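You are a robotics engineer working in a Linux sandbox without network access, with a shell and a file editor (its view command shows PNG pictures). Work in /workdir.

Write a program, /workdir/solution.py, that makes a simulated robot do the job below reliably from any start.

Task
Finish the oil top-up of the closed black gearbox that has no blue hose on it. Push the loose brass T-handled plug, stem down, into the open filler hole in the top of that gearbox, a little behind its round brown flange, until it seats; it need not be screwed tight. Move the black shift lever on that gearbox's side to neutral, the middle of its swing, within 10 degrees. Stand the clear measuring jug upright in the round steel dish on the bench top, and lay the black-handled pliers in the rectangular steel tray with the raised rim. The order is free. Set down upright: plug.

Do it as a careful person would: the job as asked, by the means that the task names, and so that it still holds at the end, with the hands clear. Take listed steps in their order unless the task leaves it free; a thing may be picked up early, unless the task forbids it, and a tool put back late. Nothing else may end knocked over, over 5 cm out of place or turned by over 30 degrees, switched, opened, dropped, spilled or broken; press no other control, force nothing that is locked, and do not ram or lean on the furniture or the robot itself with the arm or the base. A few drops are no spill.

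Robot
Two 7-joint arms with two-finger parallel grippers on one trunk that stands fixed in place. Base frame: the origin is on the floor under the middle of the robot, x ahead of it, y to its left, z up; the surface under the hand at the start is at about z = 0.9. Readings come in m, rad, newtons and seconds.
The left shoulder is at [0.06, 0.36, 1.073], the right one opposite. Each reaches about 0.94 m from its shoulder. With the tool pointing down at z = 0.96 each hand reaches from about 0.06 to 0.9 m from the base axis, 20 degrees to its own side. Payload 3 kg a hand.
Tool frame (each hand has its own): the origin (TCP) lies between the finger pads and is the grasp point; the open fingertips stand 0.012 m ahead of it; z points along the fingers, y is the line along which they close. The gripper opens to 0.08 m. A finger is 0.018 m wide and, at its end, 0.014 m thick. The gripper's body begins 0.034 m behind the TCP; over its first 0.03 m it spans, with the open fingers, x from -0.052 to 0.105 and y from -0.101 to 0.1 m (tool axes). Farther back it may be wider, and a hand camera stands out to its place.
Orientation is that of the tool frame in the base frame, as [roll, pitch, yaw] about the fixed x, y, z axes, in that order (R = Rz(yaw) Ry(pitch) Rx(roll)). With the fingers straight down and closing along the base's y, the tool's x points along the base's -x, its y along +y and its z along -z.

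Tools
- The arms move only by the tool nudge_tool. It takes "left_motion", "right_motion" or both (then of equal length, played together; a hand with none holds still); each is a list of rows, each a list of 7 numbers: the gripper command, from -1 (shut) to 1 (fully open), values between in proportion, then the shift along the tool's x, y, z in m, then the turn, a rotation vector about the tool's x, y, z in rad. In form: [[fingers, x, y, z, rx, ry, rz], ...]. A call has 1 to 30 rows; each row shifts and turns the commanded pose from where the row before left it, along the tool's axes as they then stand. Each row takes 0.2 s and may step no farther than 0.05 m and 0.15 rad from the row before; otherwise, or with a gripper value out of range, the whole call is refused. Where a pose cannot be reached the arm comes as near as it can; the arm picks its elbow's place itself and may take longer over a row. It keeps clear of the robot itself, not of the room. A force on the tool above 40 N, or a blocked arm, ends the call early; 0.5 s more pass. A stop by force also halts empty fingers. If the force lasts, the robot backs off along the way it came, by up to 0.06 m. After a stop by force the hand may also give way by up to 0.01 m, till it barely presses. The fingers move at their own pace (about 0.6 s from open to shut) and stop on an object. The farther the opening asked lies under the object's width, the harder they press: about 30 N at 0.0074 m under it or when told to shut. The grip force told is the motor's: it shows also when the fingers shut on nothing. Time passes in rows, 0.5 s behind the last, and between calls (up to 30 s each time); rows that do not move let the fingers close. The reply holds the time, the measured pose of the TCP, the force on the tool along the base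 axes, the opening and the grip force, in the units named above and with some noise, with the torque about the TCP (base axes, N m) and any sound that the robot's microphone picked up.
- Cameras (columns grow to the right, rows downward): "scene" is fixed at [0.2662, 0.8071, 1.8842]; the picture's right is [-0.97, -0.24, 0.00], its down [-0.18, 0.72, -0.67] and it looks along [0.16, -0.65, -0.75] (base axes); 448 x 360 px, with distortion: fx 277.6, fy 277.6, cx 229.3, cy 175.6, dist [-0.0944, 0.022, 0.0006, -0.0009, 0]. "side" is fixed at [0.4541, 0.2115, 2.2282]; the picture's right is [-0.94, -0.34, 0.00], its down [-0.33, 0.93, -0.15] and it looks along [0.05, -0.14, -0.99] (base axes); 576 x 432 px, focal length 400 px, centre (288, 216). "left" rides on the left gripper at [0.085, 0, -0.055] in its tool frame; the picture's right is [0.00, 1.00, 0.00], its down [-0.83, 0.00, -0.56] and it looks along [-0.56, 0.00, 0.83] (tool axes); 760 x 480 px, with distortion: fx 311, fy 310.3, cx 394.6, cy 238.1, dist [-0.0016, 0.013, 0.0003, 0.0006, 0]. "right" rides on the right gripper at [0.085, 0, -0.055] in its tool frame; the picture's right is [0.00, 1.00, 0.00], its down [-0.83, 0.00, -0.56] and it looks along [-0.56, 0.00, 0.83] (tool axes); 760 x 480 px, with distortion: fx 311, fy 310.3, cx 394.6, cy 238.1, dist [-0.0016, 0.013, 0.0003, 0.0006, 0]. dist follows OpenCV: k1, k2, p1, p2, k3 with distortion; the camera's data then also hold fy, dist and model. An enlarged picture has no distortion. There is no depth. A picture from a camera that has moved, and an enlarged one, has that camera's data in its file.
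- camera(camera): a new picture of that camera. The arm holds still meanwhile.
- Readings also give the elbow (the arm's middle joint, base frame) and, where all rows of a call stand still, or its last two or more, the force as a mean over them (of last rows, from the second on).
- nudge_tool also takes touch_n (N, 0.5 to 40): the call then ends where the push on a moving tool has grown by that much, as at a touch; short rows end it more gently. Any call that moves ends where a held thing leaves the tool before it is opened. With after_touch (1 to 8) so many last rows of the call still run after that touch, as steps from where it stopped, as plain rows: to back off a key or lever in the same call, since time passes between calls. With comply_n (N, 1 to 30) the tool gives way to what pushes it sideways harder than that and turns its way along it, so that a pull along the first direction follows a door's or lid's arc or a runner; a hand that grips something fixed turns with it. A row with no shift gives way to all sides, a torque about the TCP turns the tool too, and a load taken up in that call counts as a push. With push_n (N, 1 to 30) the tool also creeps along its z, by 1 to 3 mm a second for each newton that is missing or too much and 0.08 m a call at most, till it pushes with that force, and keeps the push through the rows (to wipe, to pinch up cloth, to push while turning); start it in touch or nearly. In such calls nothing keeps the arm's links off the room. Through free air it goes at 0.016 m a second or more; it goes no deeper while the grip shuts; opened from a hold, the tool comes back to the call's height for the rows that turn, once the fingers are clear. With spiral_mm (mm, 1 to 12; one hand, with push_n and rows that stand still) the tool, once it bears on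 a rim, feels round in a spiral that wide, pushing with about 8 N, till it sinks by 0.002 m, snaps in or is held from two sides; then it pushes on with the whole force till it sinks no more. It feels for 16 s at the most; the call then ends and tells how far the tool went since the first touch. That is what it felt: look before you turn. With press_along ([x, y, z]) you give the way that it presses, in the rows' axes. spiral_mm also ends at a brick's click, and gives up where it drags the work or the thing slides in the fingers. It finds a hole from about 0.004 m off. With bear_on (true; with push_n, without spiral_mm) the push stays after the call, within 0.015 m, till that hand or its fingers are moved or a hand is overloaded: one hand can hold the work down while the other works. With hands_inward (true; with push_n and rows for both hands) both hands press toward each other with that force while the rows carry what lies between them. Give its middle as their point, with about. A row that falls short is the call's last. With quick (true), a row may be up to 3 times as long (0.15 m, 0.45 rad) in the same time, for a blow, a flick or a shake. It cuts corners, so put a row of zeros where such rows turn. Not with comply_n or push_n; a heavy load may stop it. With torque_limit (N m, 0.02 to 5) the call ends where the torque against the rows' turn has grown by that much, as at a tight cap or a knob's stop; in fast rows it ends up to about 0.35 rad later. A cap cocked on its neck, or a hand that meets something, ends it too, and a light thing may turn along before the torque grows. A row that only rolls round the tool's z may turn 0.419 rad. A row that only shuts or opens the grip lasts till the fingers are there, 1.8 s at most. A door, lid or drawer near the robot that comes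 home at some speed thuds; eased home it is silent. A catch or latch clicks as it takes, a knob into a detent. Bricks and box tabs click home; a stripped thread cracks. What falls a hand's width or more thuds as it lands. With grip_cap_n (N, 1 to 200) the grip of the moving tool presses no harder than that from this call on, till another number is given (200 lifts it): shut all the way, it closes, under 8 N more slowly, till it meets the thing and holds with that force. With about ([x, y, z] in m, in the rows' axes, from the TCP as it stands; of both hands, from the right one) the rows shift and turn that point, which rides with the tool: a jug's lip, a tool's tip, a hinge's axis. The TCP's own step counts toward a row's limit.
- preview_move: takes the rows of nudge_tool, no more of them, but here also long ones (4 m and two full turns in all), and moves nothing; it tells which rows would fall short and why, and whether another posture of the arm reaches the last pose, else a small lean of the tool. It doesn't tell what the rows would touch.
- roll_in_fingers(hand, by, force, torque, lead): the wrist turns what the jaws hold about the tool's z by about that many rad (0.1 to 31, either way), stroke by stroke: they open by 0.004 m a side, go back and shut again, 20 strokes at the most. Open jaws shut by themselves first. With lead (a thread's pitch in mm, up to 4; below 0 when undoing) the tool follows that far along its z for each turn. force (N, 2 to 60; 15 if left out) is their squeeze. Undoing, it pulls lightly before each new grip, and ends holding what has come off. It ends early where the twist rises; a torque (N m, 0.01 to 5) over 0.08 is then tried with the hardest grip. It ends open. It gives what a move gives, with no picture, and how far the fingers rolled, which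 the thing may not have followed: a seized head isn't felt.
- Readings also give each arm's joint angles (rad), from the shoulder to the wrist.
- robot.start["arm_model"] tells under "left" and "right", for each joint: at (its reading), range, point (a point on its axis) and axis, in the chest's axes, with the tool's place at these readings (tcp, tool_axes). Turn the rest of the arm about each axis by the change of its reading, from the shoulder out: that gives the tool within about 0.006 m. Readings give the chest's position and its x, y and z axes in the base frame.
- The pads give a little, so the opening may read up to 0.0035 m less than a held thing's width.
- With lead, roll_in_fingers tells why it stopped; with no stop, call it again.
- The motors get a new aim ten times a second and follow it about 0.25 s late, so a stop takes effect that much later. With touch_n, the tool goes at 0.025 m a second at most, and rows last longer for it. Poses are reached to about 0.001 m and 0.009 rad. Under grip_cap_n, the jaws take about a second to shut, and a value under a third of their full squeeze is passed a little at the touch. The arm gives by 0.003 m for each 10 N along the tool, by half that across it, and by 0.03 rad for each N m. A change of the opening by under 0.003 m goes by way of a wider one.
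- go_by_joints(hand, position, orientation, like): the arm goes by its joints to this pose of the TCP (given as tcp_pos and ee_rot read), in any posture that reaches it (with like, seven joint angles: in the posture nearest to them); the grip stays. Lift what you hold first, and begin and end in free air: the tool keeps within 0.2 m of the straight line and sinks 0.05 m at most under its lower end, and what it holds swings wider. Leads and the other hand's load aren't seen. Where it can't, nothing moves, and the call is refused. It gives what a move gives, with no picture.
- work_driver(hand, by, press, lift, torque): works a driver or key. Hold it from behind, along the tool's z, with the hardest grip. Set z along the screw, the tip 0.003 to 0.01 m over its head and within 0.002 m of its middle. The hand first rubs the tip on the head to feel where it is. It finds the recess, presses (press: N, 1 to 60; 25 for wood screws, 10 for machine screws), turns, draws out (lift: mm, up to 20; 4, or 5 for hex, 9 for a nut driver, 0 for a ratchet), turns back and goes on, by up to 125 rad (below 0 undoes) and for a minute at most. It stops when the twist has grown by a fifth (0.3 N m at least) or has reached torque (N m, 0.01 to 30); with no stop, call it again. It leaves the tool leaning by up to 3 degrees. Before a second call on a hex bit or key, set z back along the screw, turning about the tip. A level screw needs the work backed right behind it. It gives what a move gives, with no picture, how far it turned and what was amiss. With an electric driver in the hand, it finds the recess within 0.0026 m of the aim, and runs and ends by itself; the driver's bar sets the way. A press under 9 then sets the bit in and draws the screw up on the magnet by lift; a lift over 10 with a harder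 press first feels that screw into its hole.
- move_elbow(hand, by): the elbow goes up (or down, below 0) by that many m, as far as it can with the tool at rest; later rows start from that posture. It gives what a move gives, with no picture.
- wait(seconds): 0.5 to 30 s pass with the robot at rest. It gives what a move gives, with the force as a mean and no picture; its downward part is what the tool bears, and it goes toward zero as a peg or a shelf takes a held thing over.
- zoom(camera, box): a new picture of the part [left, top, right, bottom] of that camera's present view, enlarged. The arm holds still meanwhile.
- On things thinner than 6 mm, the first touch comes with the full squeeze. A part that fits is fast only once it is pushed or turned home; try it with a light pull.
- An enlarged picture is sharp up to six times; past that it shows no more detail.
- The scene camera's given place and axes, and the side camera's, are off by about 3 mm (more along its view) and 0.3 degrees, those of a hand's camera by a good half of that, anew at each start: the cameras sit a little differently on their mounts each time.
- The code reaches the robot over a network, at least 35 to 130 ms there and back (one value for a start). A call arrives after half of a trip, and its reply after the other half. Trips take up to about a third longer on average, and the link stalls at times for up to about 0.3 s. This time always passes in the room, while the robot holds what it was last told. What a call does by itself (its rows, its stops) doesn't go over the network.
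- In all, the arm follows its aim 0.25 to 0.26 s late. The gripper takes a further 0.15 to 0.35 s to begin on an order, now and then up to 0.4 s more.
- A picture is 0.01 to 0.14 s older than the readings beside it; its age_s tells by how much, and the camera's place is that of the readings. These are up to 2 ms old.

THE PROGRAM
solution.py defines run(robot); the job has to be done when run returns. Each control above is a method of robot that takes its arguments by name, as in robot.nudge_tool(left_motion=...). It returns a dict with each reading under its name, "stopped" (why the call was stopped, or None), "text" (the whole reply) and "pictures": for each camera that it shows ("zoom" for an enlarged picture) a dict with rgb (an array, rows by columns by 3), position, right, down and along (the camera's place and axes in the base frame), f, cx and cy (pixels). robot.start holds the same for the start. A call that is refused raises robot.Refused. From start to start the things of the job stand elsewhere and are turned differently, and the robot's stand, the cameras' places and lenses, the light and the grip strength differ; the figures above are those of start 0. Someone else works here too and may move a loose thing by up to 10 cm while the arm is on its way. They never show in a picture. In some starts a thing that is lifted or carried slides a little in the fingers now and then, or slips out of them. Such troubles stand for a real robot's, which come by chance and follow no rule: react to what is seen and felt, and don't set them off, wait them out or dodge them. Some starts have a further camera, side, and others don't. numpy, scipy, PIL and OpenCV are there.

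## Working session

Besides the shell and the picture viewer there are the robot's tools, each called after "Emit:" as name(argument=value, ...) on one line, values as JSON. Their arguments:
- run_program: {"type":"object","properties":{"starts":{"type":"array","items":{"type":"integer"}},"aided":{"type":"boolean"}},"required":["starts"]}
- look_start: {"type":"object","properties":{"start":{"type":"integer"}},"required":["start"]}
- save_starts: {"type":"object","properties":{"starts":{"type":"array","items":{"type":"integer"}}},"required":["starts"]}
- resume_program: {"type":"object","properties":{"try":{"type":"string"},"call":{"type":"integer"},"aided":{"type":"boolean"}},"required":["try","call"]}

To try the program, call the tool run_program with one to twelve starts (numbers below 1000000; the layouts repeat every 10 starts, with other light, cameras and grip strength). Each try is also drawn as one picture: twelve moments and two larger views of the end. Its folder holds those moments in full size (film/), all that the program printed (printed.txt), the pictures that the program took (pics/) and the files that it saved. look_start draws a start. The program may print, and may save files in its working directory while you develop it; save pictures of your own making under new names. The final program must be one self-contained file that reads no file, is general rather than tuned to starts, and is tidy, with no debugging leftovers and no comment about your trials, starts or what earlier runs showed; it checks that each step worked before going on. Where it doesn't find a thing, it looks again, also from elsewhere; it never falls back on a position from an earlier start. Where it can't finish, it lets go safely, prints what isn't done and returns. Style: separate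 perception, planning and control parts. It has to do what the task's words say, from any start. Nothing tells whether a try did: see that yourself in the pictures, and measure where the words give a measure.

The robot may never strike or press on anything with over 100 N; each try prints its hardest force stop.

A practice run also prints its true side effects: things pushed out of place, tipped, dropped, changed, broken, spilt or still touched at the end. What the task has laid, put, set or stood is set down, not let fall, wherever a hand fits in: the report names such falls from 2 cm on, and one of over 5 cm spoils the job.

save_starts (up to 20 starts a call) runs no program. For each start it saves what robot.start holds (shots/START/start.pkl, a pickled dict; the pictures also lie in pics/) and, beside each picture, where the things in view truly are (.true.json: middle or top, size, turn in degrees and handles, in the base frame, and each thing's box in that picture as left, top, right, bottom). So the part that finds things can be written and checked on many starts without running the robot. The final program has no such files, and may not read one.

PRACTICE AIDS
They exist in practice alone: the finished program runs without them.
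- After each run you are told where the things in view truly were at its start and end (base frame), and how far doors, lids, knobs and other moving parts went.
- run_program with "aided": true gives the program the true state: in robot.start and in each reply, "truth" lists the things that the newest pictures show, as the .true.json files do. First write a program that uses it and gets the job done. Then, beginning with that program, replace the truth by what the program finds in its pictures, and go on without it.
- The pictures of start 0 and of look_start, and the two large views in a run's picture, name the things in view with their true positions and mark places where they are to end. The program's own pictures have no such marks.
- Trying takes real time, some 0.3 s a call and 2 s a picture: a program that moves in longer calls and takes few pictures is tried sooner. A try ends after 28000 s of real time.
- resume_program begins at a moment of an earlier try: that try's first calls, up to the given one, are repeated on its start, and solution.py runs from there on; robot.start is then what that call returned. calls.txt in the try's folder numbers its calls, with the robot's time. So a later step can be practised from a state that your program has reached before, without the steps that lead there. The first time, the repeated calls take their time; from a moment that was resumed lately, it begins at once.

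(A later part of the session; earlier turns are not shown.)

View /workdir/runs/030_start111/film.png

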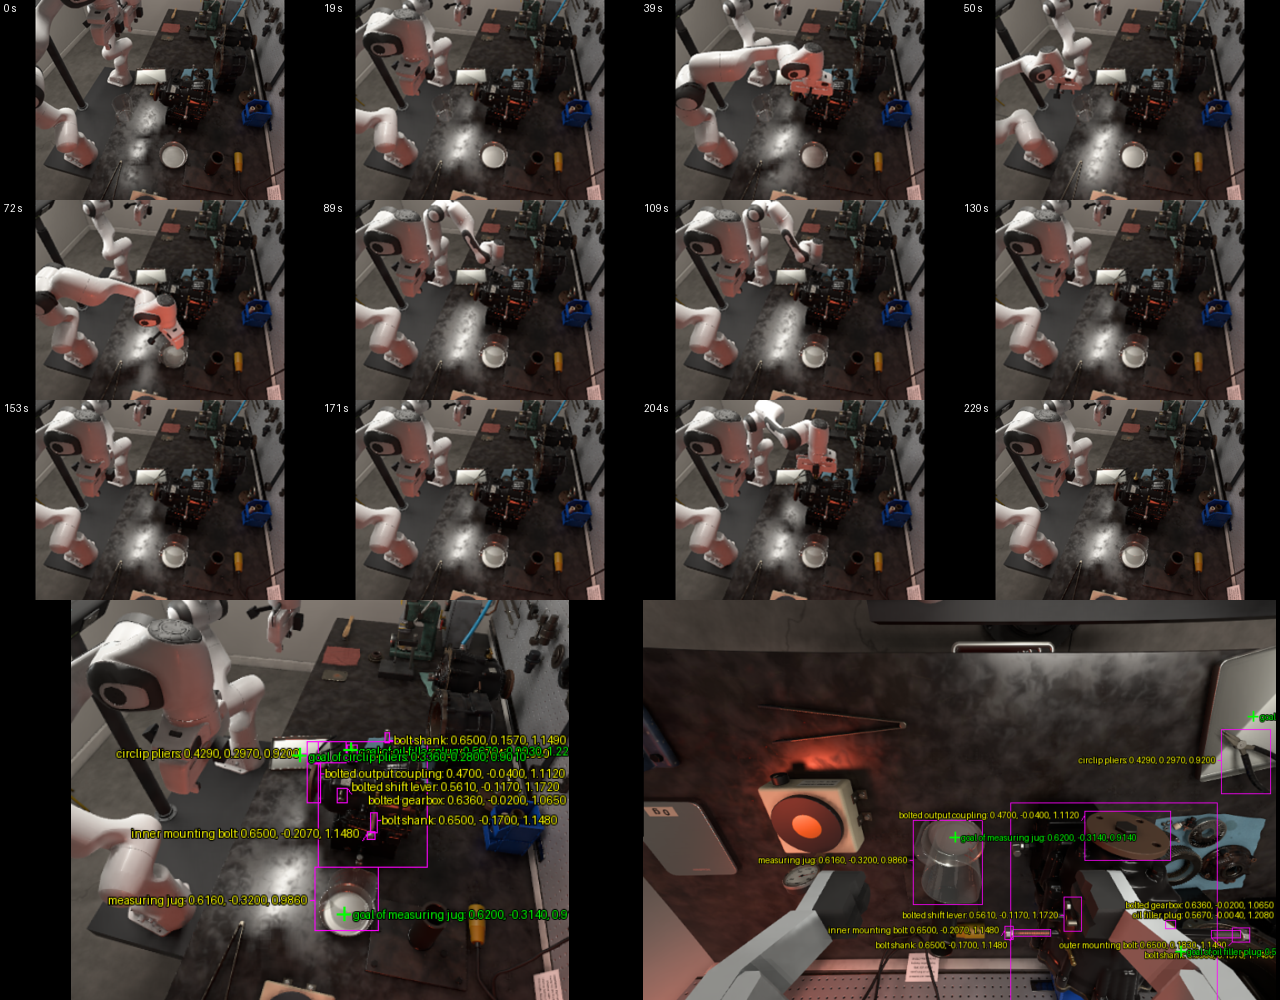

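View /workdir/runs/030_start119/film.png

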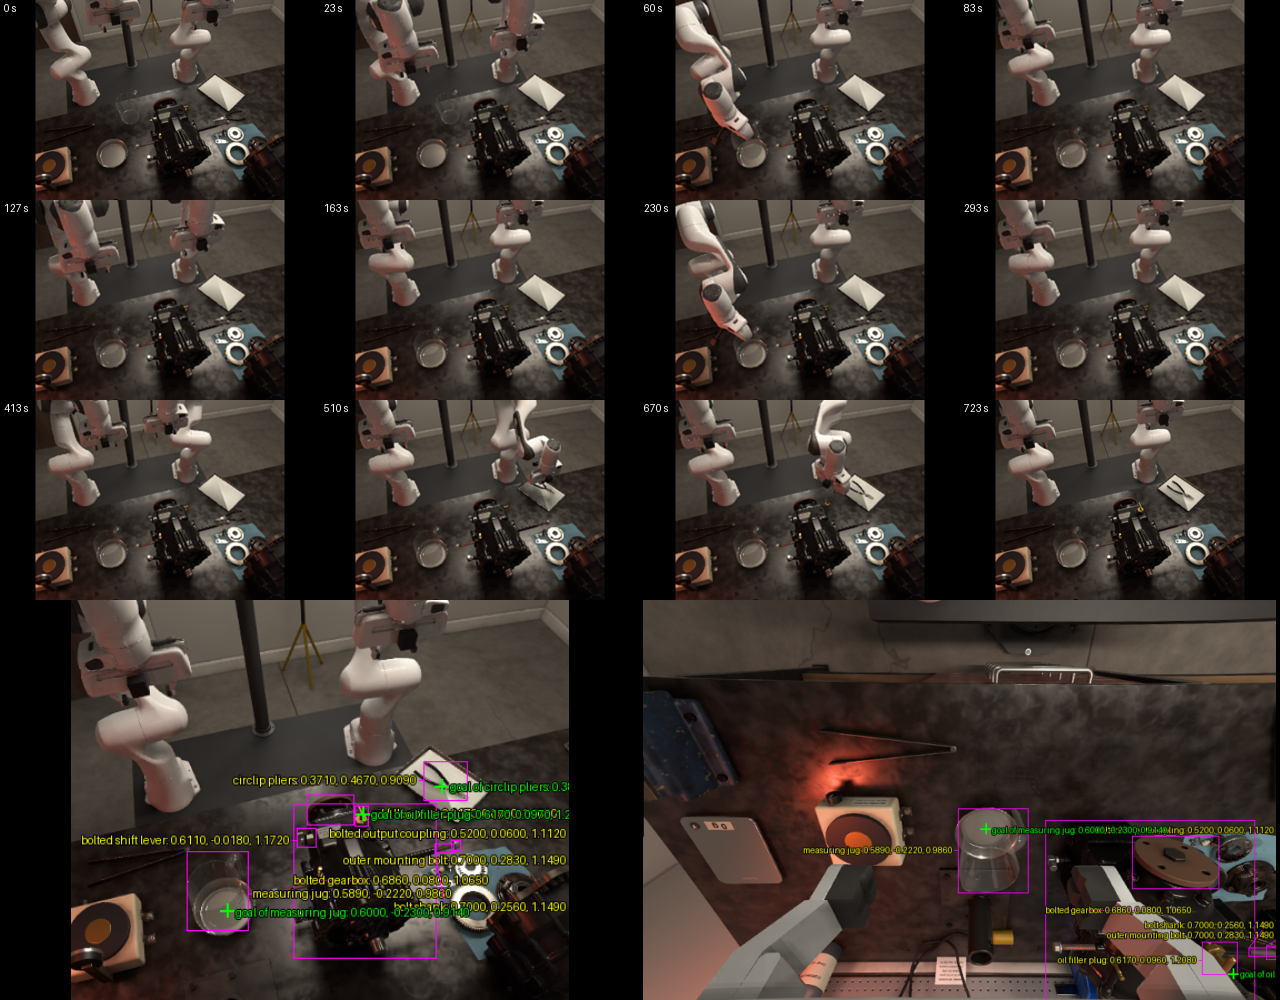

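```bash
cd /workdir && cp solution.py dev/final_030.py && cp -r src src_030 && cat src/p0.py src/p1.py
```

```text
"""Finish a gearbox oil top-up: seat the filler plug, shift the lever to neutral,
stand the measuring jug in the dish and lay the pliers in the tray.

The file has four parts: shapes of the things, perception, planning and control.
Lengths are in metres and angles in radians. A pose is a 4 x 4 matrix in the base frame.
"""
import math
from collections import namedtuple
from contextlib import suppress
from functools import cached_property, partial

import cv2
import numpy as np
from scipy import fft
from scipy.spatial.transform import Rotation

UP = np.array([0.0, 0.0, 1.0])
BENCH = 0.9
BENCH_MIDDLE, BENCH_REACH = np.array([0.47, 0.0]), (0.36, 0.7)
THINGS = ["gearbox", "dish", "tray", "jug", "pliers", "plug"]
DESTINATIONS = {"plug": "gearbox", "jug": "dish", "pliers": "tray"}


# ---------------------------------------------------------------- poses

def make_pose(place, axes=None):
    pose = np.eye(4)
    pose[:3, 3] = place
    if axes is not None:
        pose[:3, :3] = axes
    return pose


def turn(vector):
    return Rotation.from_rotvec(vector).as_matrix()


def standing(x, y, yaw, z=BENCH):
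    return make_pose([x, y, z], turn(UP * yaw))


def shifted(pose, shift):
    return make_pose(pose[:3, 3] + shift, pose[:3, :3])


def raised(pose, height):
    return shifted(pose, UP * height)


def backed(tool, distance):
    """The tool drawn back along its fingers."""
    return shifted(tool, -distance * tool[:3, 2])


def carry(pose, points):
    """Points given in a pose's own frame, in the frame that the pose is given in."""
    return np.asarray(points, float) @ pose[:3, :3].T + pose[:3, 3]


def inverse(pose):
    return make_pose(-pose[:3, :3].T @ pose[:3, 3], pose[:3, :3].T)


def yaw_of(pose):
    return math.atan2(pose[1, 0], pose[0, 0])


def tilt_of(pose):
    return math.acos(np.clip(pose[2, 2], -1, 1))


def wrap(angle, period=2 * math.pi):
    return (angle + period / 2) % period - period / 2


def gap(a, b):
    """Distance and angle between two poses."""
    angle = Rotation.from_matrix(a[:3, :3].T @ b[:3, :3]).magnitude()
    return float(np.linalg.norm(a[:3, 3] - b[:3, 3])), float(angle)


def tool_down(place, yaw=0.0, lean=0.0):
    """Fingers down. At yaw 0 the camera is on the robot's side; a lean makes it look more steeply."""
    return make_pose(place, turn(UP * yaw) @ np.diag([-1.0, 1.0, -1.0]) @ turn([0, lean, 0]))


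# ---------------------------------------------------------------- shapes of the things
# Each shape has its origin on the bench under the thing, with z up.

def path(corners, z=None, spacing=0.003):
    """An edge as rows of point and direction, along a line of corners."""
    corners = np.asarray(corners, float)
    if z is not None:
        corners = np.column_stack([corners, np.full(len(corners), z)])
    run = np.append(0, np.cumsum(np.linalg.norm(np.diff(corners, axis=0), axis=1)))
    count = max(2, round(run[-1] / spacing))
    marks = (np.arange(count) + 0.5) * run[-1] / count
    before, points, after = (np.column_stack([np.interp(marks + side, run, c) for c in corners.T])
                             for side in (-spacing / 4, 0, spacing / 4))
    return np.hstack([points, (after - before) / np.linalg.norm(after - before, axis=1)[:, None]])


def arc(radius, start=0.0, end=2 * math.pi, middle=(0, 0)):
    angles = np.linspace(start, end, 73)
    return np.column_stack([np.cos(angles), np.sin(angles)]) * radius + middle


def rounded_box(length, width, radius):
    signs = [(1, 1), (-1, 1), (-1, -1), (1, -1)]
    corners = [arc(radius, k * math.pi / 2, (k + 1) * math.pi / 2,
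                   (sx * (length / 2 - radius), sy * (width / 2 - radius))) for k, (sx, sy) in enumerate(signs)]
    return np.vstack(corners + [corners[0][:1]])


def prism(corners, bottom, top):
    return np.vstack([np.insert(corners, 2, z, axis=1) for z in (bottom, top)])


def beside(line, offset):
    along = np.gradient(line, axis=0)
    return line + offset * along[:, ::-1] * [-1, 1] / np.linalg.norm(along, axis=1)[:, None]


# The gearbox: origin under the filler hole, x away from the flange.
RING_TOP, HOLE_FLOOR = 0.294, 0.289
FLANGE_MIDDLE, FLANGE_RADIUS = np.array([-0.1, -0.0365, 0.212]), 0.058
FILLER_EDGES = np.vstack([path(arc(radius), RING_TOP, 0.0015) for radius in (0.0167, 0.0092)])
NAME_PLATE = [(-0.013, -0.095), (-0.013, -0.041), (-0.004, -0.041), (0.002, -0.046), (0.011, -0.05),
              (0.011, -0.095), (-0.013, -0.095)]
FLANGE_EDGE = path(np.insert(arc(FLANGE_RADIUS), 0, 0, axis=1) + FLANGE_MIDDLE, spacing=0.005)
GEARBOX_EDGES = np.vstack([path(NAME_PLATE, 0.287), FILLER_EDGES[::3], FLANGE_EDGE])

# The lever: origin on its shaft at the plate's outer face, z along the lever, turning about y.
LEVER_SHAFT = np.array([-0.006, -0.1205, 0.266])
LEVER_EDGES = np.vstack([
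    path([(-0.0082, 0, -0.002), (-0.0082, 0, 0.0335), (0.0082, 0, 0.0335), (0.0082, 0, -0.002)], spacing=0.002),
    path(np.insert(arc(0.0041, middle=(0, 0.028)), 1, -0.0123, axis=1), spacing=0.001),
    path(np.insert(arc(0.0066)[::12, ::-1], 1, -0.007, axis=1), spacing=0.001),
    *(path([(side, 0, 0.028), (side, -0.0123, 0.028)], spacing=0.001) for side in (-0.0041, 0.0041))])

# The plug: origin under the stem, x along the T-bar. Its parts are convex.
BAR_HEIGHT, BAR_END, BAR_RADIUS = 0.0333, 0.0218, 0.0037
PLUG_MIDDLE = np.array([0, 0, 0.017])
PLUG_PARTS = [
    prism(arc(0.0078)[:-1:3], 0.0004, 0.0075),
    prism(arc(0.0132)[:-1:12], 0.0075, 0.0155),
    prism(arc(0.0038)[:-1:6], 0.0155, BAR_HEIGHT),
    np.vstack([np.roll(prism(arc(BAR_RADIUS * math.cos(a))[:-1:6], -end, end), 1, axis=1)
               for a in (0, 0.5, 1.0, 1.5) for end in [BAR_END - BAR_RADIUS * (1 - math.sin(a))]]) + UP * BAR_HEIGHT]
# It rests on its stem, on its side with the bar level, or on its side and one end of the bar.
PLUG_RESTS = [shifted(rest, -UP * carry(rest, np.vstack(PLUG_PARTS))[:, 2].min())
              for tilt, roll in ((0, 0), (113, 0), (73, 60), (73, -60))
              for rest in [make_pose(0, turn([math.radians(tilt), 0, 0]) @ turn(UP * math.radians(roll)))]]

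# The jug: x towards the handle.
JUG_HEIGHT, JUG_RIM = 0.145, 0.0598
JUG_SPOUT = np.array([(-0.07, 0.007), (-0.072, 0), (-0.07, -0.007)])
JUG_EDGES = np.vstack([
    path(np.vstack([JUG_SPOUT[1:], arc(JUG_RIM, -2.4, 2.4), JUG_SPOUT[:2]]), JUG_HEIGHT),
    path(arc(0.0495), 0.002, 0.005), path(arc(0.0405), 0.001, 0.015),
    *(path([(0.06, side), (0.092, side)], 0.13, 0.002) for side in (-0.0107, 0.0107))])

DISH_RIM, DISH_FLOOR = 0.041, 0.014
DISH_EDGES = np.vstack([path(arc(0.074), DISH_RIM), path(arc(0.0625), DISH_FLOOR, 0.008)])

# The tray: x along its length.
TRAY_RIM, TRAY_FLOOR = 0.018, (0.22, 0.16)
TRAY_EDGES = np.vstack([path(rounded_box(0.24, 0.18, 0.012), TRAY_RIM, 0.004),
                        path(rounded_box(*TRAY_FLOOR, 0.008), 0.002, 0.012)])

# The pliers: x from the jaws to the handles' ends. The crosswise strokes beyond the ends count
# against things whose arms run on.
PLIERS_HANDLES = np.array([
    [(-0.027, 0.0101), (0.0, 0.02), (0.02, 0.0251), (0.04, 0.0278), (0.06, 0.0278), (0.078, 0.0258)],
    [(-0.025, -0.0072), (0.0, -0.0161), (0.02, -0.0225), (0.04, -0.0265), (0.06, -0.027), (0.079, -0.0246)]])
PLIERS_HEAD = [[(-0.0625, 0.0064), (-0.091, -0.001)], [(-0.0617, -0.012), (-0.092, -0.0115)],
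               [(-0.043, 0.0057), (-0.028, 0.013)], [(-0.043, -0.0058), (-0.026, -0.0094)]]
PLIERS_EDGES = np.vstack([
    *(path(beside(handle, side), 0.006) for handle in PLIERS_HANDLES for side in (-0.0046, 0.0046)),
    *(path(line, 0.003, 0.002) for line in PLIERS_HEAD), path(arc(0.009, middle=(-0.05, -0.0007)), 0.007, 0.0015),
    *(path(handle[-1] + [(x, -0.008), (x, 0.008)], 0.006, 0.004) for handle in PLIERS_HANDLES
      for x in np.arange(0.008, 0.025, 0.004))])

# Edges; the point to look at and the radius round it; how far either way its yaw is searched (the
# gearbox has its filler behind its flange); the least score at which it counts as seen.
Shape = namedtuple("Shape", "edges middle radius yaw_range least_score")
SHAPES = {
    "gearbox": Shape(GEARBOX_EDGES, (-0.04, -0.04, 0.26), 0.1, math.pi / 2, 0.45),
    "filler": Shape(FILLER_EDGES, (0, 0, RING_TOP), 0.02, 0, 0.4),
    "lever": Shape(LEVER_EDGES, (0, 0, 0.015), 0.035, 0, 0.5),
    "plug": Shape(None, PLUG_MIDDLE, 0.03, math.pi, 0.68),
    "jug": Shape(JUG_EDGES, (0, 0, 0.1), 0.11, math.pi, 0.55),
    "dish": Shape(DISH_EDGES, (0, 0, 0.03), 0.08, 0, 0.65),
    "tray": Shape(TRAY_EDGES, (0, 0, 0.01), 0.15, math.pi / 2, 0.65),
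    "pliers": Shape(PLIERS_EDGES, (-0.01, 0, 0.007), 0.1, math.pi, 0.52),
}

# Boxes (lowest and highest corner) that hold each thing, to keep clear of.
BOXES = {
    "gearbox": [((-0.118, -0.095, 0.154), (-0.08, 0.022, 0.27)), ((-0.08, -0.11, 0.1), (0.22, 0.05, 0.29)),
                ((0.025, -0.135, 0.1), (0.22, 0.075, 0.33)), ((-0.055, -0.115, 0), (0.14, 0.04, 0.1)),
                ((-0.02, -0.175, 0), (0.04, -0.11, 0.09)), ((0.07, -0.215, 0.236), (0.096, 0.195, 0.26))],
    "jug": [((-0.065, -0.055, 0), (0.055, 0.055, JUG_HEIGHT)), ((0.055, -0.01, 0.025), (0.103, 0.01, 0.138))],
    "dish": [((-0.07, -0.07, 0), (0.07, 0.07, DISH_RIM))],
    "tray": [((-0.12, -0.09, 0), (0.12, -0.082, TRAY_RIM)), ((-0.12, 0.082, 0), (0.12, 0.09, TRAY_RIM)),
             ((-0.12, -0.09, 0), (-0.112, 0.09, TRAY_RIM)), ((0.112, -0.09, 0), (0.12, 0.09, TRAY_RIM))],
    "plug": [((-BAR_END, -0.012, 0), (BAR_END, 0.012, 0.037))],
    "pliers": [((-0.1, -0.032, 0), (0.08, 0.032, 0.012))],
}
```

```bash
cd /workdir && cat src/p2.py
```

```text
# ---------------------------------------------------------------- perception

Fit = namedtuple("Fit", "pose score")
# How far off a hand camera's given place may be.
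CAMERA_ERROR = 0.002


class View:
    """A hand camera's picture without distortion, and the part of it that the fingers leave free."""

    def __init__(self, picture, tool, opening):
        self.f, self.middle = float(picture["f"]), np.array([picture["cx"], picture["cy"]], float)
        self.eye = np.asarray(picture["position"], float)
        self.axes = np.array([picture["right"], picture["down"], picture["along"]], float)
        self.rgb = np.ascontiguousarray(picture["rgb"])
        self.free = np.ones(self.rgb.shape[:2], np.float32)
        if picture.get("dist") is not None:
            given, square = (np.array([[self.f, 0, self.middle[0]], [0, fy, self.middle[1]], [0, 0, 1]])
                             for fy in (picture.get("fy", self.f), self.f))
            table = cv2.initUndistortRectifyMap(given, np.asarray(picture["dist"], float), None, square,
                                                self.rgb.shape[1::-1], cv2.CV_32FC1)
            self.rgb = cv2.remap(self.rgb, *table, cv2.INTER_LINEAR, borderMode=cv2.BORDER_REPLICATE)
            self.free = cv2.remap(self.free, *table, cv2.INTER_NEAREST)
        self.free = cv2.erode(self.free, np.ones((9, 9)), borderValue=0)
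        for side in (-1, 1):
            finger = [(x, side * (opening / 2 + y), z) for x in (-0.009, 0.009)
                      for y, z in ((0, 0.01), (0.015, 0.01), (0.03, -0.035), (0, -0.035))]
            paint_hull(self.free, self.project(carry(tool, finger)), 0)
        self.fields = {}

    def depth(self, points):
        return (points - self.eye) @ self.axes[2]

    def project(self, points):
        local = (points - self.eye) @ self.axes.T
        return self.middle + self.f * local[..., :2] / np.maximum(local[..., 2:], 1e-3)

    def on_level(self, pixel, height):
        """Where a pixel's ray meets a level plane, or None."""
        ray = np.append((pixel - self.middle) / self.f, 1) @ self.axes
        if ray[2] < -0.1 and height < self.eye[2]:
            return self.eye + ray * (height - self.eye[2]) / ray[2]
        return None

    def edge_field(self, blur):
        level = int(np.clip(round(2 * math.log2(blur)), 0, 8))
        if level not in self.fields:
            self.fields[level] = edge_directions(self.rgb, 2 ** (level / 2), self.free)
        return self.fields[level]

    def from_above(self, grid, height):
        """The edge field of a level plane as if seen from straight above, and its free part."""
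        pixels = self.project(np.dstack([grid, np.full(grid.shape[:2], height)]))
        free = sample(self.free, pixels)
        field = edge_directions(sample(self.rgb, pixels, cv2.BORDER_REPLICATE), 1.2, free)
        return field[..., 0] + 1j * field[..., 1], free

    @cached_property
    def brass(self):
        """Per pixel, from 0 to 1, how much its colour is that of brass."""
        red, green, blue = np.moveaxis(cv2.GaussianBlur(self.rgb.astype(np.float32), (0, 0), 0.7), 2, 0)
        yellow = (green - blue) / (green + blue + 20)
        reddish = (red - green) / (red + green + 20)
        return np.clip((yellow - 0.35 * np.maximum(reddish, 0.05) - 0.075) / 0.09, 0, 1)


def sample(image, pixels, border=cv2.BORDER_CONSTANT):
    return cv2.remap(image, np.ascontiguousarray(pixels, np.float32), None, cv2.INTER_LINEAR, borderMode=border)


def paint_hull(image, pixels, value):
    cv2.fillConvexPoly(image, cv2.convexHull(np.clip(pixels * 16, -1e6, 1e6).astype(np.int32)), value, shift=4)


def edge_directions(rgb, blur, free):
    """Per pixel, the doubled direction across the edge there; its length says how clear the edge is."""
    smooth = cv2.GaussianBlur(np.log(rgb.astype(np.float32) + 10), (0, 0), blur)
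    gx, gy = (cv2.Sobel(smooth, cv2.CV_32F, *order) * (blur / 8) for order in ((1, 0), (0, 1)))
    field = np.dstack([(gx * gx - gy * gy).mean(axis=2), (2 * gx * gy).mean(axis=2)])
    strength = np.hypot(field[..., 0], field[..., 1])
    around = cv2.GaussianBlur(strength, (0, 0), 2 * blur) + 0.012 ** 2
    return field * (free / (around + strength / 3))[..., None]


def carry_all(poses, points):
    return points @ poses[:, :3, :3].transpose(0, 2, 1) + poses[:, None, :3, 3]


def edge_score(views, edges, poses, grain):
    """How well the edges lie on those in the views, for each of many poses."""
    points = carry_all(poses, edges[:, :3])
    onward = carry_all(poses, edges[:, :3] + 1e-4 * edges[:, 3:])
    total, seen = np.zeros(len(poses)), np.zeros(len(poses))
    for view in views:
        pixels = view.project(points)
        dx, dy = np.moveaxis(view.project(onward) - pixels, -1, 0)
        field = sample(view.edge_field(grain * view.f / max(view.depth(points[0]).mean(), 0.05)), pixels)
        match = field[..., 0] * (dy * dy - dx * dx) - field[..., 1] * 2 * dx * dy
        total += (match / (dx * dx + dy * dy + 1e-12)).mean(axis=1)
        seen += sample(view.free, pixels).mean(axis=1)
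    return total / np.maximum(seen, 0.35 + 0.25 * len(views))


class BrassPatch:
    """The brass patches of a view that come near one place, to compare with the plug's silhouette."""

    def __init__(self, view, place, radius=0.042, side=160):
        self.view = view
        self.scale = side * max(view.depth(place), 0.05) / (2 * radius * view.f)
        self.corner = view.project(place) - side / 2 / self.scale
        pixels = np.dstack(np.meshgrid(np.arange(side), np.arange(side))) / self.scale + self.corner
        brass = cv2.morphologyEx(sample(view.brass, pixels), cv2.MORPH_CLOSE, np.ones((3, 3)))
        _, labels = cv2.connectedComponents((brass > 0.1).astype(np.uint8))
        central = slice(side * 3 // 10, side * 7 // 10)
        self.brass = brass * np.isin(labels, labels[central, central])
        self.free = np.maximum(sample(view.free, pixels), self.brass)
        self.amount = float(self.brass.sum())

    def overlap(self, poses):
        """Shared area over joint area, for each of many poses of the plug."""
        scores = []
        for parts in zip(*((self.view.project(carry_all(poses, part)) - self.corner) * self.scale
                           for part in PLUG_PARTS)):
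            drawn = np.zeros(self.brass.shape, np.uint8)
            for part in parts:
                paint_hull(drawn, part, 1)
            inside = drawn.view(bool)
            shared = self.brass[inside].sum()
            scores.append(shared / (self.free[inside].sum() + self.amount - shared + 1))
        return np.array(scores)


def middle_of(name, pose):
    return carry(pose, SHAPES[name].middle)


def matcher(name, views, near):
    """A function that scores many poses of a thing near the given one, at a coarser or finer grain."""
    if name != "plug":
        return lambda poses, grain=0.001: edge_score(views, SHAPES[name].edges, poses, grain)
    patches = [BrassPatch(view, middle_of(name, near)) for view in views]
    return lambda poses, grain=None: sum(patch.overlap(poses) for patch in patches) / len(patches)


def varied(pose, frame, steps):
    """The pose after each of the steps: three shifts and three turns, in the given frame."""
    steps = np.asarray(steps, float)
    moves = np.tile(np.eye(4), (len(steps), 1, 1))
    moves[:, :3, 3], moves[:, :3, :3] = steps[:, :3], turn(steps[:, 3:])
    return frame @ moves @ inverse(frame) @ pose


def fit(name, views, pose, spread, frame=None, grains=(0.002, 0.001)):
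    """The best pose near the given one, by sampling ever more narrowly round the best samples."""
    score = matcher(name, views, pose)
    frame = make_pose(middle_of(name, pose)) if frame is None else frame
    chance = np.random.default_rng(0)
    for stage, grain in enumerate(grains):
        mean, cover = np.zeros(6), np.diag(np.square(np.multiply(spread, 0.4 ** stage)))
        for _ in range(5):
            steps = chance.multivariate_normal(mean, cover, 80, method="eigh")
            steps[0] = mean
            best = steps[np.argsort(-score(varied(pose, frame, steps), grain))[:10]]
            cover = 0.25 * cover + 0.75 * (best - mean).T @ (best - mean) / len(best)
            mean = best.mean(axis=0)
        pose = varied(pose, frame, [mean])[0]
    return Fit(pose, float(score(pose[None], grains[-1])[0]))


def best_of(fits):
    return max(fits, key=lambda found: found.score)


def fit_level(name, views, pose, rise=0.0):
    """Fit a thing that keeps its tilt."""
    return fit(name, views, pose, [0.002, 0.002, rise, 0, 0, 0.06 if SHAPES[name].yaw_range else 0])


def fit_resting(name, views, pose, rise=0.0):
    """Fit a thing that rests level on its floor, unless it clearly lies or leans on something."""
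    level = fit_level(name, views, pose, rise)
    if name not in DESTINATIONS:
        return level
    sight = views[-1].eye - middle_of(name, level.pose)
    to_beat = best_of([level, fit_level(name, views, level.pose, CAMERA_ERROR)]).score + 0.1
    leaning = []
    for height in (0, 0.01, 0.02):
        start = shifted(level.pose, sight * height / sight[2])
        free = fit(name, views, start, [0.004] * 3 + [0.1] * 3, grains=(0.004, 0.002, 0.001))
        distance, angle = gap(free.pose, level.pose)
        sunk = middle_of(name, level.pose)[2] - middle_of(name, free.pose)[2] > 2 * CAMERA_ERROR
        if free.score > to_beat and (distance > 0.008 or angle > 0.06) and not sunk:
            leaning.append(free)
    return best_of([level] + leaning)


def edge_places(name, views, middle, reach, floor, count=5, cell=0.002):
    """Likely standing poses of a thing within an area, by correlation of its level edges."""
    shape = SHAPES[name]
    level = shape.edges[np.abs(shape.edges[:, 5]) < 1e-6]
    radius = np.linalg.norm(level[:, :2], axis=1).max()
    sizes = [fft.next_fast_len(int(2 * (r + radius) / cell) + 8) for r in reach]
    grid = np.dstack(np.meshgrid(*(m + (np.arange(n) - n // 2) * cell for m, n in zip(middle, sizes))))
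    layers = []
    for z in np.unique(level[:, 2].round(4)):
        fields, free = zip(*(view.from_above(grid, floor + z) for view in views))
        spectrum = fft.fft2((sum(fields) / np.maximum(sum(free), 1)).astype(np.complex64))
        layers.append((level[np.abs(level[:, 2] - z) < 1e-4], spectrum))
    best, best_yaw = np.full(grid.shape[:2], -np.inf), np.zeros(grid.shape[:2])
    for yaw in np.arange(-shape.yaw_range, shape.yaw_range + 1e-6, 2.5 * cell / radius):
        product = 0
        for edges, spectrum in layers:
            points, along = ((edges[:, k] + 1j * edges[:, k + 1]) * np.exp(1j * yaw) for k in (0, 3))
            stencil = np.zeros(spectrum.shape, np.complex64)
            np.add.at(stencil, tuple(np.rint(part / cell).astype(int) for part in (points.imag, points.real)),
                      -along ** 2)
            product = product + spectrum * fft.fft2(stencil).conj()
        scores = fft.ifft2(product).real
        best_yaw[scores > best] = yaw
        best = np.maximum(best, scores)
    best[(np.abs(grid - middle) > reach).any(axis=2)] = -np.inf
    places = []
    for _ in range(count):
        index = np.unravel_index(np.argmax(best), best.shape)
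        places.append(standing(*grid[index], best_yaw[index], floor))
        best[np.linalg.norm(grid - grid[index], axis=2) < radius / 4] = -np.inf
    return places


def brass_places(views, middle, reach, floor):
    """Likely resting poses of the plug within an area, at brass patches of its size."""
    places, spots = [], []
    for view in views:
        _, _, stats, centres = cv2.connectedComponentsWithStats((view.brass > 0.6).astype(np.uint8))
        for area, centre in zip(stats[1:, cv2.CC_STAT_AREA], centres[1:]):
            spot = view.on_level(centre, floor + 0.014)
            if spot is None or (np.abs(spot[:2] - middle) > reach).any():
                continue
            if not 2.5e-4 < area * (view.depth(spot) / view.f) ** 2 < 1.8e-3:
                continue
            if any(np.linalg.norm(spot - other) < 0.02 for other in spots):
                continue
            spots.append(spot)
            for rest in PLUG_RESTS:
                poses = np.array([standing(0, 0, yaw, floor) @ rest for yaw in np.arange(24) * math.pi / 12])
                for pose in poses:
                    height = middle_of("plug", pose)[2]
                    pose[:3, 3] += view.on_level(centre, height) - middle_of("plug", pose)
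                places.append(poses[np.argmax(matcher("plug", [view], poses[0])(poses))])
    return places


def floor_under(world, place):
    """The height of the surface on which a thing at this place would rest."""
    if "gearbox" in world:
        x, y, _ = carry(inverse(world["gearbox"]), place)
        if -0.05 < x < 0.22 and -0.11 < y < 0.05:
            return BENCH + HOLE_FLOOR
    if "dish" in world and np.linalg.norm(place[:2] - world["dish"][:2, 3]) < 0.045:
        return BENCH + DISH_FLOOR
    return BENCH


def sightings(name, views, world, middle, reach):
    """Fits of a thing within an area, on each surface that it may rest on, the best first."""
    floors = {"plug": (0, DISH_FLOOR, HOLE_FLOOR), "jug": (0, DISH_FLOOR)}.get(name, (0,))
    fits = []
    for floor in np.add(BENCH, floors):
        places = (brass_places(views, middle, reach, floor) if name == "plug"
                  else edge_places(name, views, middle, reach, floor))
        fits += [fit_level(name, views, pose) for pose in places
                 if len(floors) == 1 or abs(floor_under(world, middle_of(name, pose)) - floor) < 1e-6]
    return sorted(fits, key=lambda found: -found.score)


def likely_places(name, views, world, last_seen):
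    """The poses worth a closer look: the best on the whole bench, and the best near the last known place."""
    fits = sightings(name, views, world, BENCH_MIDDLE, BENCH_REACH)[:4]
    fits = [found for found in fits if found.score > max(0.5 * SHAPES[name].least_score, 0.7 * fits[0].score)]
    if last_seen is not None:
        fits += sightings(name, views, world, last_seen[:2, 3], (0.12, 0.12))[:2]
    return [found.pose for found in fits]


def find_near(name, view, world, guess, reach, trust=1.0):
    """The best fit of a thing within reach of the guess. The score of a fit at the guess is multiplied by trust."""
    def weighed(found):
        return Fit(found.pose, found.score * (trust if way_gone(name, guess, found.pose) < 0.012 else 1))

    fits = sightings(name, [view], world, guess[:2, 3], (reach + 0.02 * (name == "plug"),) * 2)
    pose = best_of(map(weighed, fits + [fit_level(name, [view], guess)])).pose
    if name in ("plug", "tray"):
        pose = min(pose, pose @ standing(0, 0, math.pi, 0), key=lambda twin: gap(twin, guess)[1])
    return weighed(fit_resting(name, [view], pose))


def plug_in_hand(view, tool, held):
    """The held plug's pose in the tool's frame. It may have slid down; a swing must fit clearly better than none."""
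    slid = fit("plug", [view], tool @ held, [0, 0.0015, 0.003, 0, 0, 0], tool)
    poses = varied(slid.pose, tool, [(x, 0, z, 0, swing, 0) for x in np.arange(-0.008, 0.009, 0.002)
                                     for z in np.arange(-0.008, 0.009, 0.002) for swing in np.arange(-0.7, 0.71, 0.1)])
    guess = poses[np.argmax(matcher("plug", [view], slid.pose)(poses))]
    swung = fit("plug", [view], guess, [0.002, 0.0003, 0.002, 0, 0.04, 0], tool)
    best = swung if swung.score > slid.score + 0.07 else slid
    return inverse(tool) @ best.pose if best.score >= SHAPES["plug"].least_score else held


def lever_pose(view, gearbox):
    """The fit of the shift lever, and its angle from neutral."""
    shaft = gearbox @ make_pose(LEVER_SHAFT)
    shifts = np.arange(-0.015, 0.0151, 0.0015)
    poses = varied(shaft, shaft, [(x, y, 0, 0, angle, 0) for x in shifts for y in shifts
                                  for angle in np.arange(-0.65, 0.66, 0.05)])
    guesses = poses[np.argsort(-matcher("lever", [view], shaft)(poses, 0.001))[:4]]
    found = best_of(fit("lever", [view], guess, [0.001, 0.001, 0, 0, 0.04, 0], shaft, (0.001, 0.0005))
                    for guess in guesses)
    along = gearbox[:3, :3].T @ found.pose[:3, 2]
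    return found, math.atan2(along[0], along[2])


def hanging_pose(view, lying):
    """The pose of the plug once it has swung down about its bar."""
    bar = lying @ make_pose([0, 0, BAR_HEIGHT])
    poses = varied(lying, bar, [(0, 0, 0, angle, 0, 0) for angle in np.arange(-2.6, 2.6, 0.05)])
    return poses[np.argmax(matcher("plug", [view], bar @ make_pose(-PLUG_MIDDLE))(poses))]


def filler_pose(views, gearbox):
    """The gearbox's pose as set by its filler ring."""
    shifts = np.arange(-0.012, 0.0121, 0.001)
    poses = varied(gearbox, np.eye(4), [(x, y, 0, 0, 0, 0) for x in shifts for y in shifts])
    guess = poses[np.argmax(matcher("filler", views, gearbox)(poses, 0.0007))]
    return fit("filler", views, guess, [0.001, 0.001, 0, 0, 0, 0], grains=(0.0008, 0.0005, 0.0004))


def is_at(name, view, pose):
    """Whether a view shows the thing at this pose."""
    shape = SHAPES[name]
    return any(found.score > 0.75 * shape.least_score and way_gone(name, pose, found.pose) < 0.005 + shape.radius / 10
               for found in (fit_level(name, [view], pose, rise) for rise in (0, CAMERA_ERROR)))


def is_sure(name, found):
    return found.score > SHAPES[name].least_score + 0.1


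def way_gone(name, before, after):
    return np.linalg.norm(middle_of(name, after) - middle_of(name, before))
```

```bash
cd /workdir && cat src/p3.py
```

```text
# ---------------------------------------------------------------- planning

SIDES = {"left": 1, "right": -1}
SHOULDER = np.array([0.06, 0.36, 1.073])
SHORTEST_REACH, LONGEST_REACH = 0.18, 0.705
WRIST_RANGE = (-3.25, 1.7)
TRAVEL_HEIGHT = BENCH + 0.22
MARGIN = 0.025
HOVER = {"plug": 0.06, "jug": 0.055, "pliers": 0.05}

# Balls (middle and radius, in the tool frame) that hold the hand, its camera and the wrist.
HAND_BALLS = np.array([*((0, y, z, 0.033) for y in (-0.07, -0.025, 0.025, 0.07) for z in (-0.066, -0.09)),
                       (-0.03, 0, -0.058, 0.024), (0.055, 0, -0.075, 0.015), (0.085, 0, -0.055, 0.026),
                       *((0, 0, z, 0.06) for z in (-0.15, -0.2, -0.25, -0.3))])
# Balls that hold a carried thing, in its own frame.
LOAD_BALLS = {
    "plug": np.array([(0, 0, 0.02, 0.024)]),
    "jug": np.array([(0, 0, 0.05, 0.055), (0, 0, 0.1, 0.065), (0.09, 0, 0.045, 0.02), (0.09, 0, 0.115, 0.025)]),
    "pliers": np.array([(x, y, 0.007, 0.01) for x, y in ((-0.09, 0), (-0.04, 0), (0.02, -0.025), (0.02, 0.025),
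                                                         (0.07, -0.025), (0.07, 0.025))]),
}

# The tool's pose in the thing's frame, the opening to come with, the least and greatest width that
# the fingers may meet, and how much less good this grip is than the best one.
Grip = namedtuple("Grip", "tool opening narrowest widest cost")
Plan = namedtuple("Plan", "cost hand grip goal")


def shoulder_of(hand):
    return SHOULDER * [1, SIDES[hand], 1]


def wrist_of(hand, tool):
    """The middle of the wrist, and the direction from the tool's axis to it."""
    flange = carry(tool, [0, 0, -0.207])
    inward = shoulder_of(hand) - flange
    inward -= tool[:3, 2] * (inward @ tool[:3, 2])
    inward /= np.linalg.norm(inward) + 1e-9
    return flange + 0.088 * inward, inward


def heading(hand, tool):
    """The tool's yaw, counted the way round that the last joint can turn, and about that joint's angle."""
    outward = tool[:3, 3] - shoulder_of(hand)
    bearing = math.atan2(outward[1], outward[0])
    yaw = math.atan2(-tool[0, 1], tool[1, 1])
    joint = wrap(SIDES[hand] * (yaw - bearing) - np.mean(WRIST_RANGE)) + np.mean(WRIST_RANGE)
    return bearing + SIDES[hand] * joint, joint


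def stretch(hand, tool):
    return np.linalg.norm(wrist_of(hand, tool)[0] - shoulder_of(hand))


def in_reach(hand, tool):
    return (SHORTEST_REACH < stretch(hand, tool) < LONGEST_REACH
            and WRIST_RANGE[0] < heading(hand, tool)[1] < WRIST_RANGE[1])


def between(hand, start, goal, step, swing):
    """Evenly spaced poses from start (left out) to goal, turning the way that the wrist can."""
    yaws = [heading(hand, pose)[0] for pose in (start, goal)]
    if gap(start, goal)[1] < 0.5:
        yaws[1] = yaws[0] + wrap(yaws[1] - yaws[0])
    first, last = (turn(-UP * yaw) @ pose[:3, :3] for yaw, pose in zip(yaws, (start, goal)))
    lean = Rotation.from_matrix(first.T @ last).as_rotvec()
    shift = goal[:3, 3] - start[:3, 3]
    count = max(1, math.ceil(np.linalg.norm(shift) / step),
                math.ceil((abs(yaws[1] - yaws[0]) + np.linalg.norm(lean)) / swing))
    return [make_pose(start[:3, 3] + part * shift,
                      turn(UP * np.interp(part, (0, 1), yaws)) @ first @ turn(part * lean))
            for part in np.arange(1, count + 1) / count]


def carry_balls(pose, balls):
    return np.column_stack([carry(pose, balls[:, :3]), balls[:, 3]])


def finger_balls(opening):
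    return np.array([(0, side * (opening / 2 + y), z, radius) for side in (-1, 1)
                     for y, z, radius in ((0.008, 0.002, 0.01), (0.014, -0.022, 0.014))])


def distance_to(world, names, balls):
    """The least distance from the balls to the named things."""
    least = 1.0
    for name in set(names) & set(world):
        local = carry(inverse(world[name]), balls[:, :3])
        for low, high in BOXES[name]:
            outside = np.maximum(np.subtract(low, local), np.subtract(local, high))
            depth = np.linalg.norm(np.maximum(outside, 0), axis=1) + np.minimum(outside.max(axis=1), 0)
            least = min(least, (depth - balls[:, 3]).min())
    return least


def clearance(world, hand, tool, opening, touching=(), load=None):
    """The room round the arm and its load. The fingers and the load may come to the things in touching."""
    wrist, inward = wrist_of(hand, tool)
    body = np.vstack([carry_balls(tool, HAND_BALLS), [*wrist, 0.075], [*(wrist + 0.1 * inward + 0.05 * UP), 0.07]])
    tips = finger_balls(opening) if load is None else np.vstack([finger_balls(opening), load])
    others = set(world) - set(touching)
    return min(distance_to(world, others | set(touching) & {"gearbox"}, body), (body[:, 2] - body[:, 3]).min() - BENCH,
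               distance_to(world, others, carry_balls(tool, tips)))


def route(world, hand, start, goal, opening, touching=(), load=None):
    """The shortest way up, across and down that keeps clear and in reach, or None."""
    def room(tool):
        return clearance(world, hand, tool, opening, touching, load)

    def lifted(pose, height, pull):
        return shifted(pose, [-pull, 0, max(height - pose[2, 3], 0)])

    def ends(pose):
        return pose, backed(pose, 0.09), shifted(pose, [-0.1, 0, 0.02])

    def length(way):
        legs = np.linalg.norm(np.diff([pose[:3, 3] for pose in way], axis=0), axis=1)
        return legs.sum() + 0.01 * np.count_nonzero(legs)

    needed = min(MARGIN, room(start) - 0.004, room(goal) - 0.004)
    lowest = max(start[2, 3], goal[2, 3])
    if load is None and np.linalg.norm(start[:2, 3] - goal[:2, 3]) > 0.13:
        lowest = max(lowest, TRAVEL_HEIGHT)
    heights = [lowest] + [height for height in BENCH + np.array([0.15, 0.22, 0.3, 0.38]) if height > lowest]
    ways = [[start, leave, lifted(leave, height, first), lifted(enter, height, second), enter, goal]
            for leave in ends(start) for enter in ends(goal)
            for height in heights for first in (0, 0.05, 0.12) for second in (0, 0.05, 0.12)]
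    if min(start[2, 3], goal[2, 3]) > TRAVEL_HEIGHT:
        ways.append([start, goal])
    for way in sorted(ways, key=length):
        tools = (tool for a, b in zip(way, way[1:]) for tool in between(hand, a, b, 0.02, 0.15))
        if all(SHORTEST_REACH - 0.01 < stretch(hand, tool) < LONGEST_REACH + 0.01 and room(tool) >= needed
               for tool in tools):
            return [pose for before, pose in zip(way, way[1:]) if max(gap(before, pose)) > 1e-4]
    return None


def pose_cost(world, hand, tool, hover, opening, touching):
    """How awkward it is to come to this pose from the one that hovers over it: infinite where it cannot be done."""
    if not (in_reach(hand, tool) and in_reach(hand, hover)):
        return math.inf
    room = min(clearance(world, hand, pose, opening, touching) for pose in (tool, hover))
    if room < 0:
        return math.inf
    farthest = carry(tool, HAND_BALLS[:, :3])[:, 0].max()
    return (3 * max(0.0, 1 - room / MARGIN) ** 2 + 0.1 * (heading(hand, tool)[1] - np.mean(WRIST_RANGE)) ** 2
            + 10 * max(0.0, stretch(hand, hover) - 0.62) + 30 * max(0.0, 0.23 - stretch(hand, tool))
            + 3 * farthest - 2 * SIDES[hand] * tool[1, 3])


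def high_stop(world, hand, tool, opening, touching):
    """The farthest pose straight behind the tool's from which to look, as far as reach and room allow."""
    for distance in (0.11, 0.09, 0.07):
        stop = backed(tool, distance)
        if in_reach(hand, stop) and clearance(world, hand, stop, opening, touching) > 0.005:
            return stop
    return backed(tool, 0.055)


def without(world, name):
    return {other: pose for other, pose in world.items() if other != name}


def touchable(world, name):
    """A thing and what it rests on."""
    place = middle_of(name, world[name])
    return [name] + {0: [], DISH_FLOOR: ["dish"], HOLE_FLOOR: ["gearbox"]}[round(floor_under(world, place) - BENCH, 4)]


def is_upright(pose):
    return tilt_of(pose) < 0.4


def firm_grips(name):
    """The ways to take an upright thing: the jug by its wall, the pliers by a handle, the plug by its bar."""
    flips = (0, math.pi)
    if name == "jug":
        wall = make_pose([JUG_RIM - 0.002, 0, JUG_HEIGHT - 0.023], turn([0, 0.08, 0]))
        return [Grip(standing(0, 0, side * angle, 0) @ wall @ tool_down([0, 0, 0], math.pi / 2 + flip),
                     0.05, 0.0015, 0.009, abs(angle - 1.5))
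                for side in (-1, 1) for angle in (1.0, 1.25, 1.5, 1.75, 2.0) for flip in flips]
    if name == "pliers":
        return [Grip(tool_down([*handle[1:3].mean(axis=0), 0.014], math.atan2(*(handle[2] - handle[1])[::-1]) + flip),
                     0.024, 0.004, 0.015, 0) for handle in PLIERS_HANDLES for flip in flips]
    return [Grip(tool_down([0, 0, BAR_HEIGHT - 0.0015], flip, lean), 0.036, 0.003, 0.012, 4 * abs(lean))
            for flip in flips for lean in (-0.2, 0, 0.2)]


def bar_end_grips(pose):
    """The ways to take a lying plug by the two ends of its bar, if that is level."""
    if abs(pose[2, 0]) > 0.3:
        return []
    place = carry(pose, [0, 0, BAR_HEIGHT]) + UP * 0.008
    return [Grip(inverse(pose) @ tool_down(place, yaw_of(pose) + side * math.pi / 2, lean), 0.06, 0.036, 0.048,
                 4 * abs(lean)) for side in (-1, 1) for lean in (-0.45, -0.25, 0, 0.25)]


def loose_grips(pose):
    """The ways to take the plug anyhow, best square to its bar."""
    place = middle_of("plug", pose) + UP * 0.006
    tools = [(tool_down(place, yaw_of(pose) + yaw, lean), 2 * abs(lean) + 1.5 * abs(math.sin(2 * yaw)))
             for yaw in np.arange(16) * math.pi / 8 for lean in (-0.35, 0, 0.35, 0.7, 1.0)]
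    return [Grip(inverse(pose) @ tool, 0.06, 0.003, 0.05, cost) for tool, cost in tools]


def goals_for(name, world):
    """The poses in which a thing may end, each with how much less good it is than the best."""
    if name == "plug":
        return [(world["gearbox"] @ standing(0, 0, yaw, HOLE_FLOOR), 0) for yaw in np.arange(12) * math.pi / 6]
    if name == "pliers":
        return [(world["tray"] @ standing(0, aside, flip + yaw, 0.002) @ standing(0.01, 0, 0, 0),
                 2 * abs(yaw) + 12 * abs(aside))
                for flip in (0, math.pi) for yaw, aside in ((0, 0), (-0.25, 0), (0.25, 0), (0, -0.03), (0, 0.03))]
    x, y = world["dish"][:2, 3]
    return [(standing(x, y, math.pi + yaw, BENCH + DISH_FLOOR), max(0.0, abs(yaw) - 0.6) ** 2)
            for yaw in np.arange(-12, 12) * math.pi / 12]


def goal_plans(world, name, hand, grip, start, goals):
    """The ways to put down a thing that this hand holds by this grip, coming from start; the best first."""
    plans = []
    others = without(world, name)
    for goal, cost in goals:
        tool = goal @ grip.tool
        touching = touchable({**others, name: goal}, name) if name == "plug" else []
        cost += pose_cost(others, hand, tool, raised(tool, HOVER[name]), grip.opening, touching)
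        cost += 0.3 * abs(heading(hand, tool)[0] - heading(hand, start)[0])
        if name == "jug":
            cost += 4 * max(0.0, 1 - distance_to(world, ["gearbox"], carry_balls(goal, LOAD_BALLS[name])) / MARGIN)
        plans.append(Plan(cost, hand, grip, goal))
    return sorted((plan for plan in plans if plan.cost < math.inf), key=lambda plan: plan.cost)


def grip_options(world, name, grips, failed):
    """Cost, hand and grip of each way to get at a thing. Those near a failed tool pose cost more."""
    options = []
    for hand in SIDES:
        for grip in grips:
            tool = world[name] @ grip.tool
            cost = grip.cost + pose_cost(world, hand, tool, backed(tool, HOVER[name]), grip.opening,
                                         touchable(world, name))
            cost += sum(6 if angle < 0.15 else 3 for distance, angle in map(partial(gap, tool), failed)
                        if distance < 0.012)
            if cost < math.inf:
                options.append((cost, hand, grip))
    return options


def whole_plans(world, name, options, goals):
    """The ways to take a thing and bring it to one of the goals, the best first."""
    plans = [end._replace(cost=cost + end.cost) for cost, hand, grip in options
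             for end in goal_plans(world, name, hand, grip, world[name] @ grip.tool, goals)[:1]]
    return sorted(plans, key=lambda plan: plan.cost)


def plans_to_goal(world, name, failed):
    grips = firm_grips(name) if is_upright(world[name]) else []
    return whole_plans(world, name, grip_options(world, name, grips, failed), goals_for(name, world))


def plans_to_stand(world, name, failed):
    """The ways to stand the plug up where it lies on the bench."""
    pose = world[name]
    grips = bar_end_grips(pose) if not is_upright(pose) and touchable(world, name) == [name] else []
    return whole_plans(world, name, grip_options(world, name, grips, failed), [(pose, 0)])


def plans_to_put_aside(world, name, failed, home):
    """The ways to bring a thing to a free place near its home, from where it can be taken on to its goal."""
    pose, others = world[name], without(world, name)
    middle = middle_of(name, pose)
    options = grip_options(world, name, loose_grips(pose) if name == "plug" else firm_grips(name), failed)
    places = [home[:2, 3] + (x, y) for x in np.arange(-3, 2) * 0.04 for y in np.arange(-10, 11) * 0.04]
    for place in sorted(places, key=lambda place: np.linalg.norm(place - home[:2, 3])):
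        upright = standing(*place, yaw_of(pose))
        if place[0] < 0.28 or distance_to(others, others, carry_balls(upright, LOAD_BALLS[name])) < 0.04:
            continue
        goal = shifted(pose, [*(place - middle[:2]), BENCH - floor_under(world, middle)])
        plans = whole_plans(world, name, options, [(goal, 0)])
        if plans and plans_to_goal({**others, name: upright}, name, []):
            return plans
    return []


def is_done(name, world):
    """Whether a thing is seen where the job wants it."""
    pose = inverse(world[DESTINATIONS[name]]) @ world[name]
    if name == "pliers":
        corners = carry(pose, [(-0.1, -0.005, 0), (0.08, -0.03, 0), (0.08, 0.03, 0)])
        return bool((np.abs(corners[:, :2]) < np.divide(TRAY_FLOOR, 2) + 0.003).all()) and tilt_of(pose) < 0.25
    if name == "jug":
        return np.linalg.norm(pose[:2, 3]) < 0.018 and tilt_of(pose) < 0.1
    return np.linalg.norm(pose[:3, 3] - UP * HOLE_FLOOR) < 0.009 and tilt_of(pose) < 0.25
```

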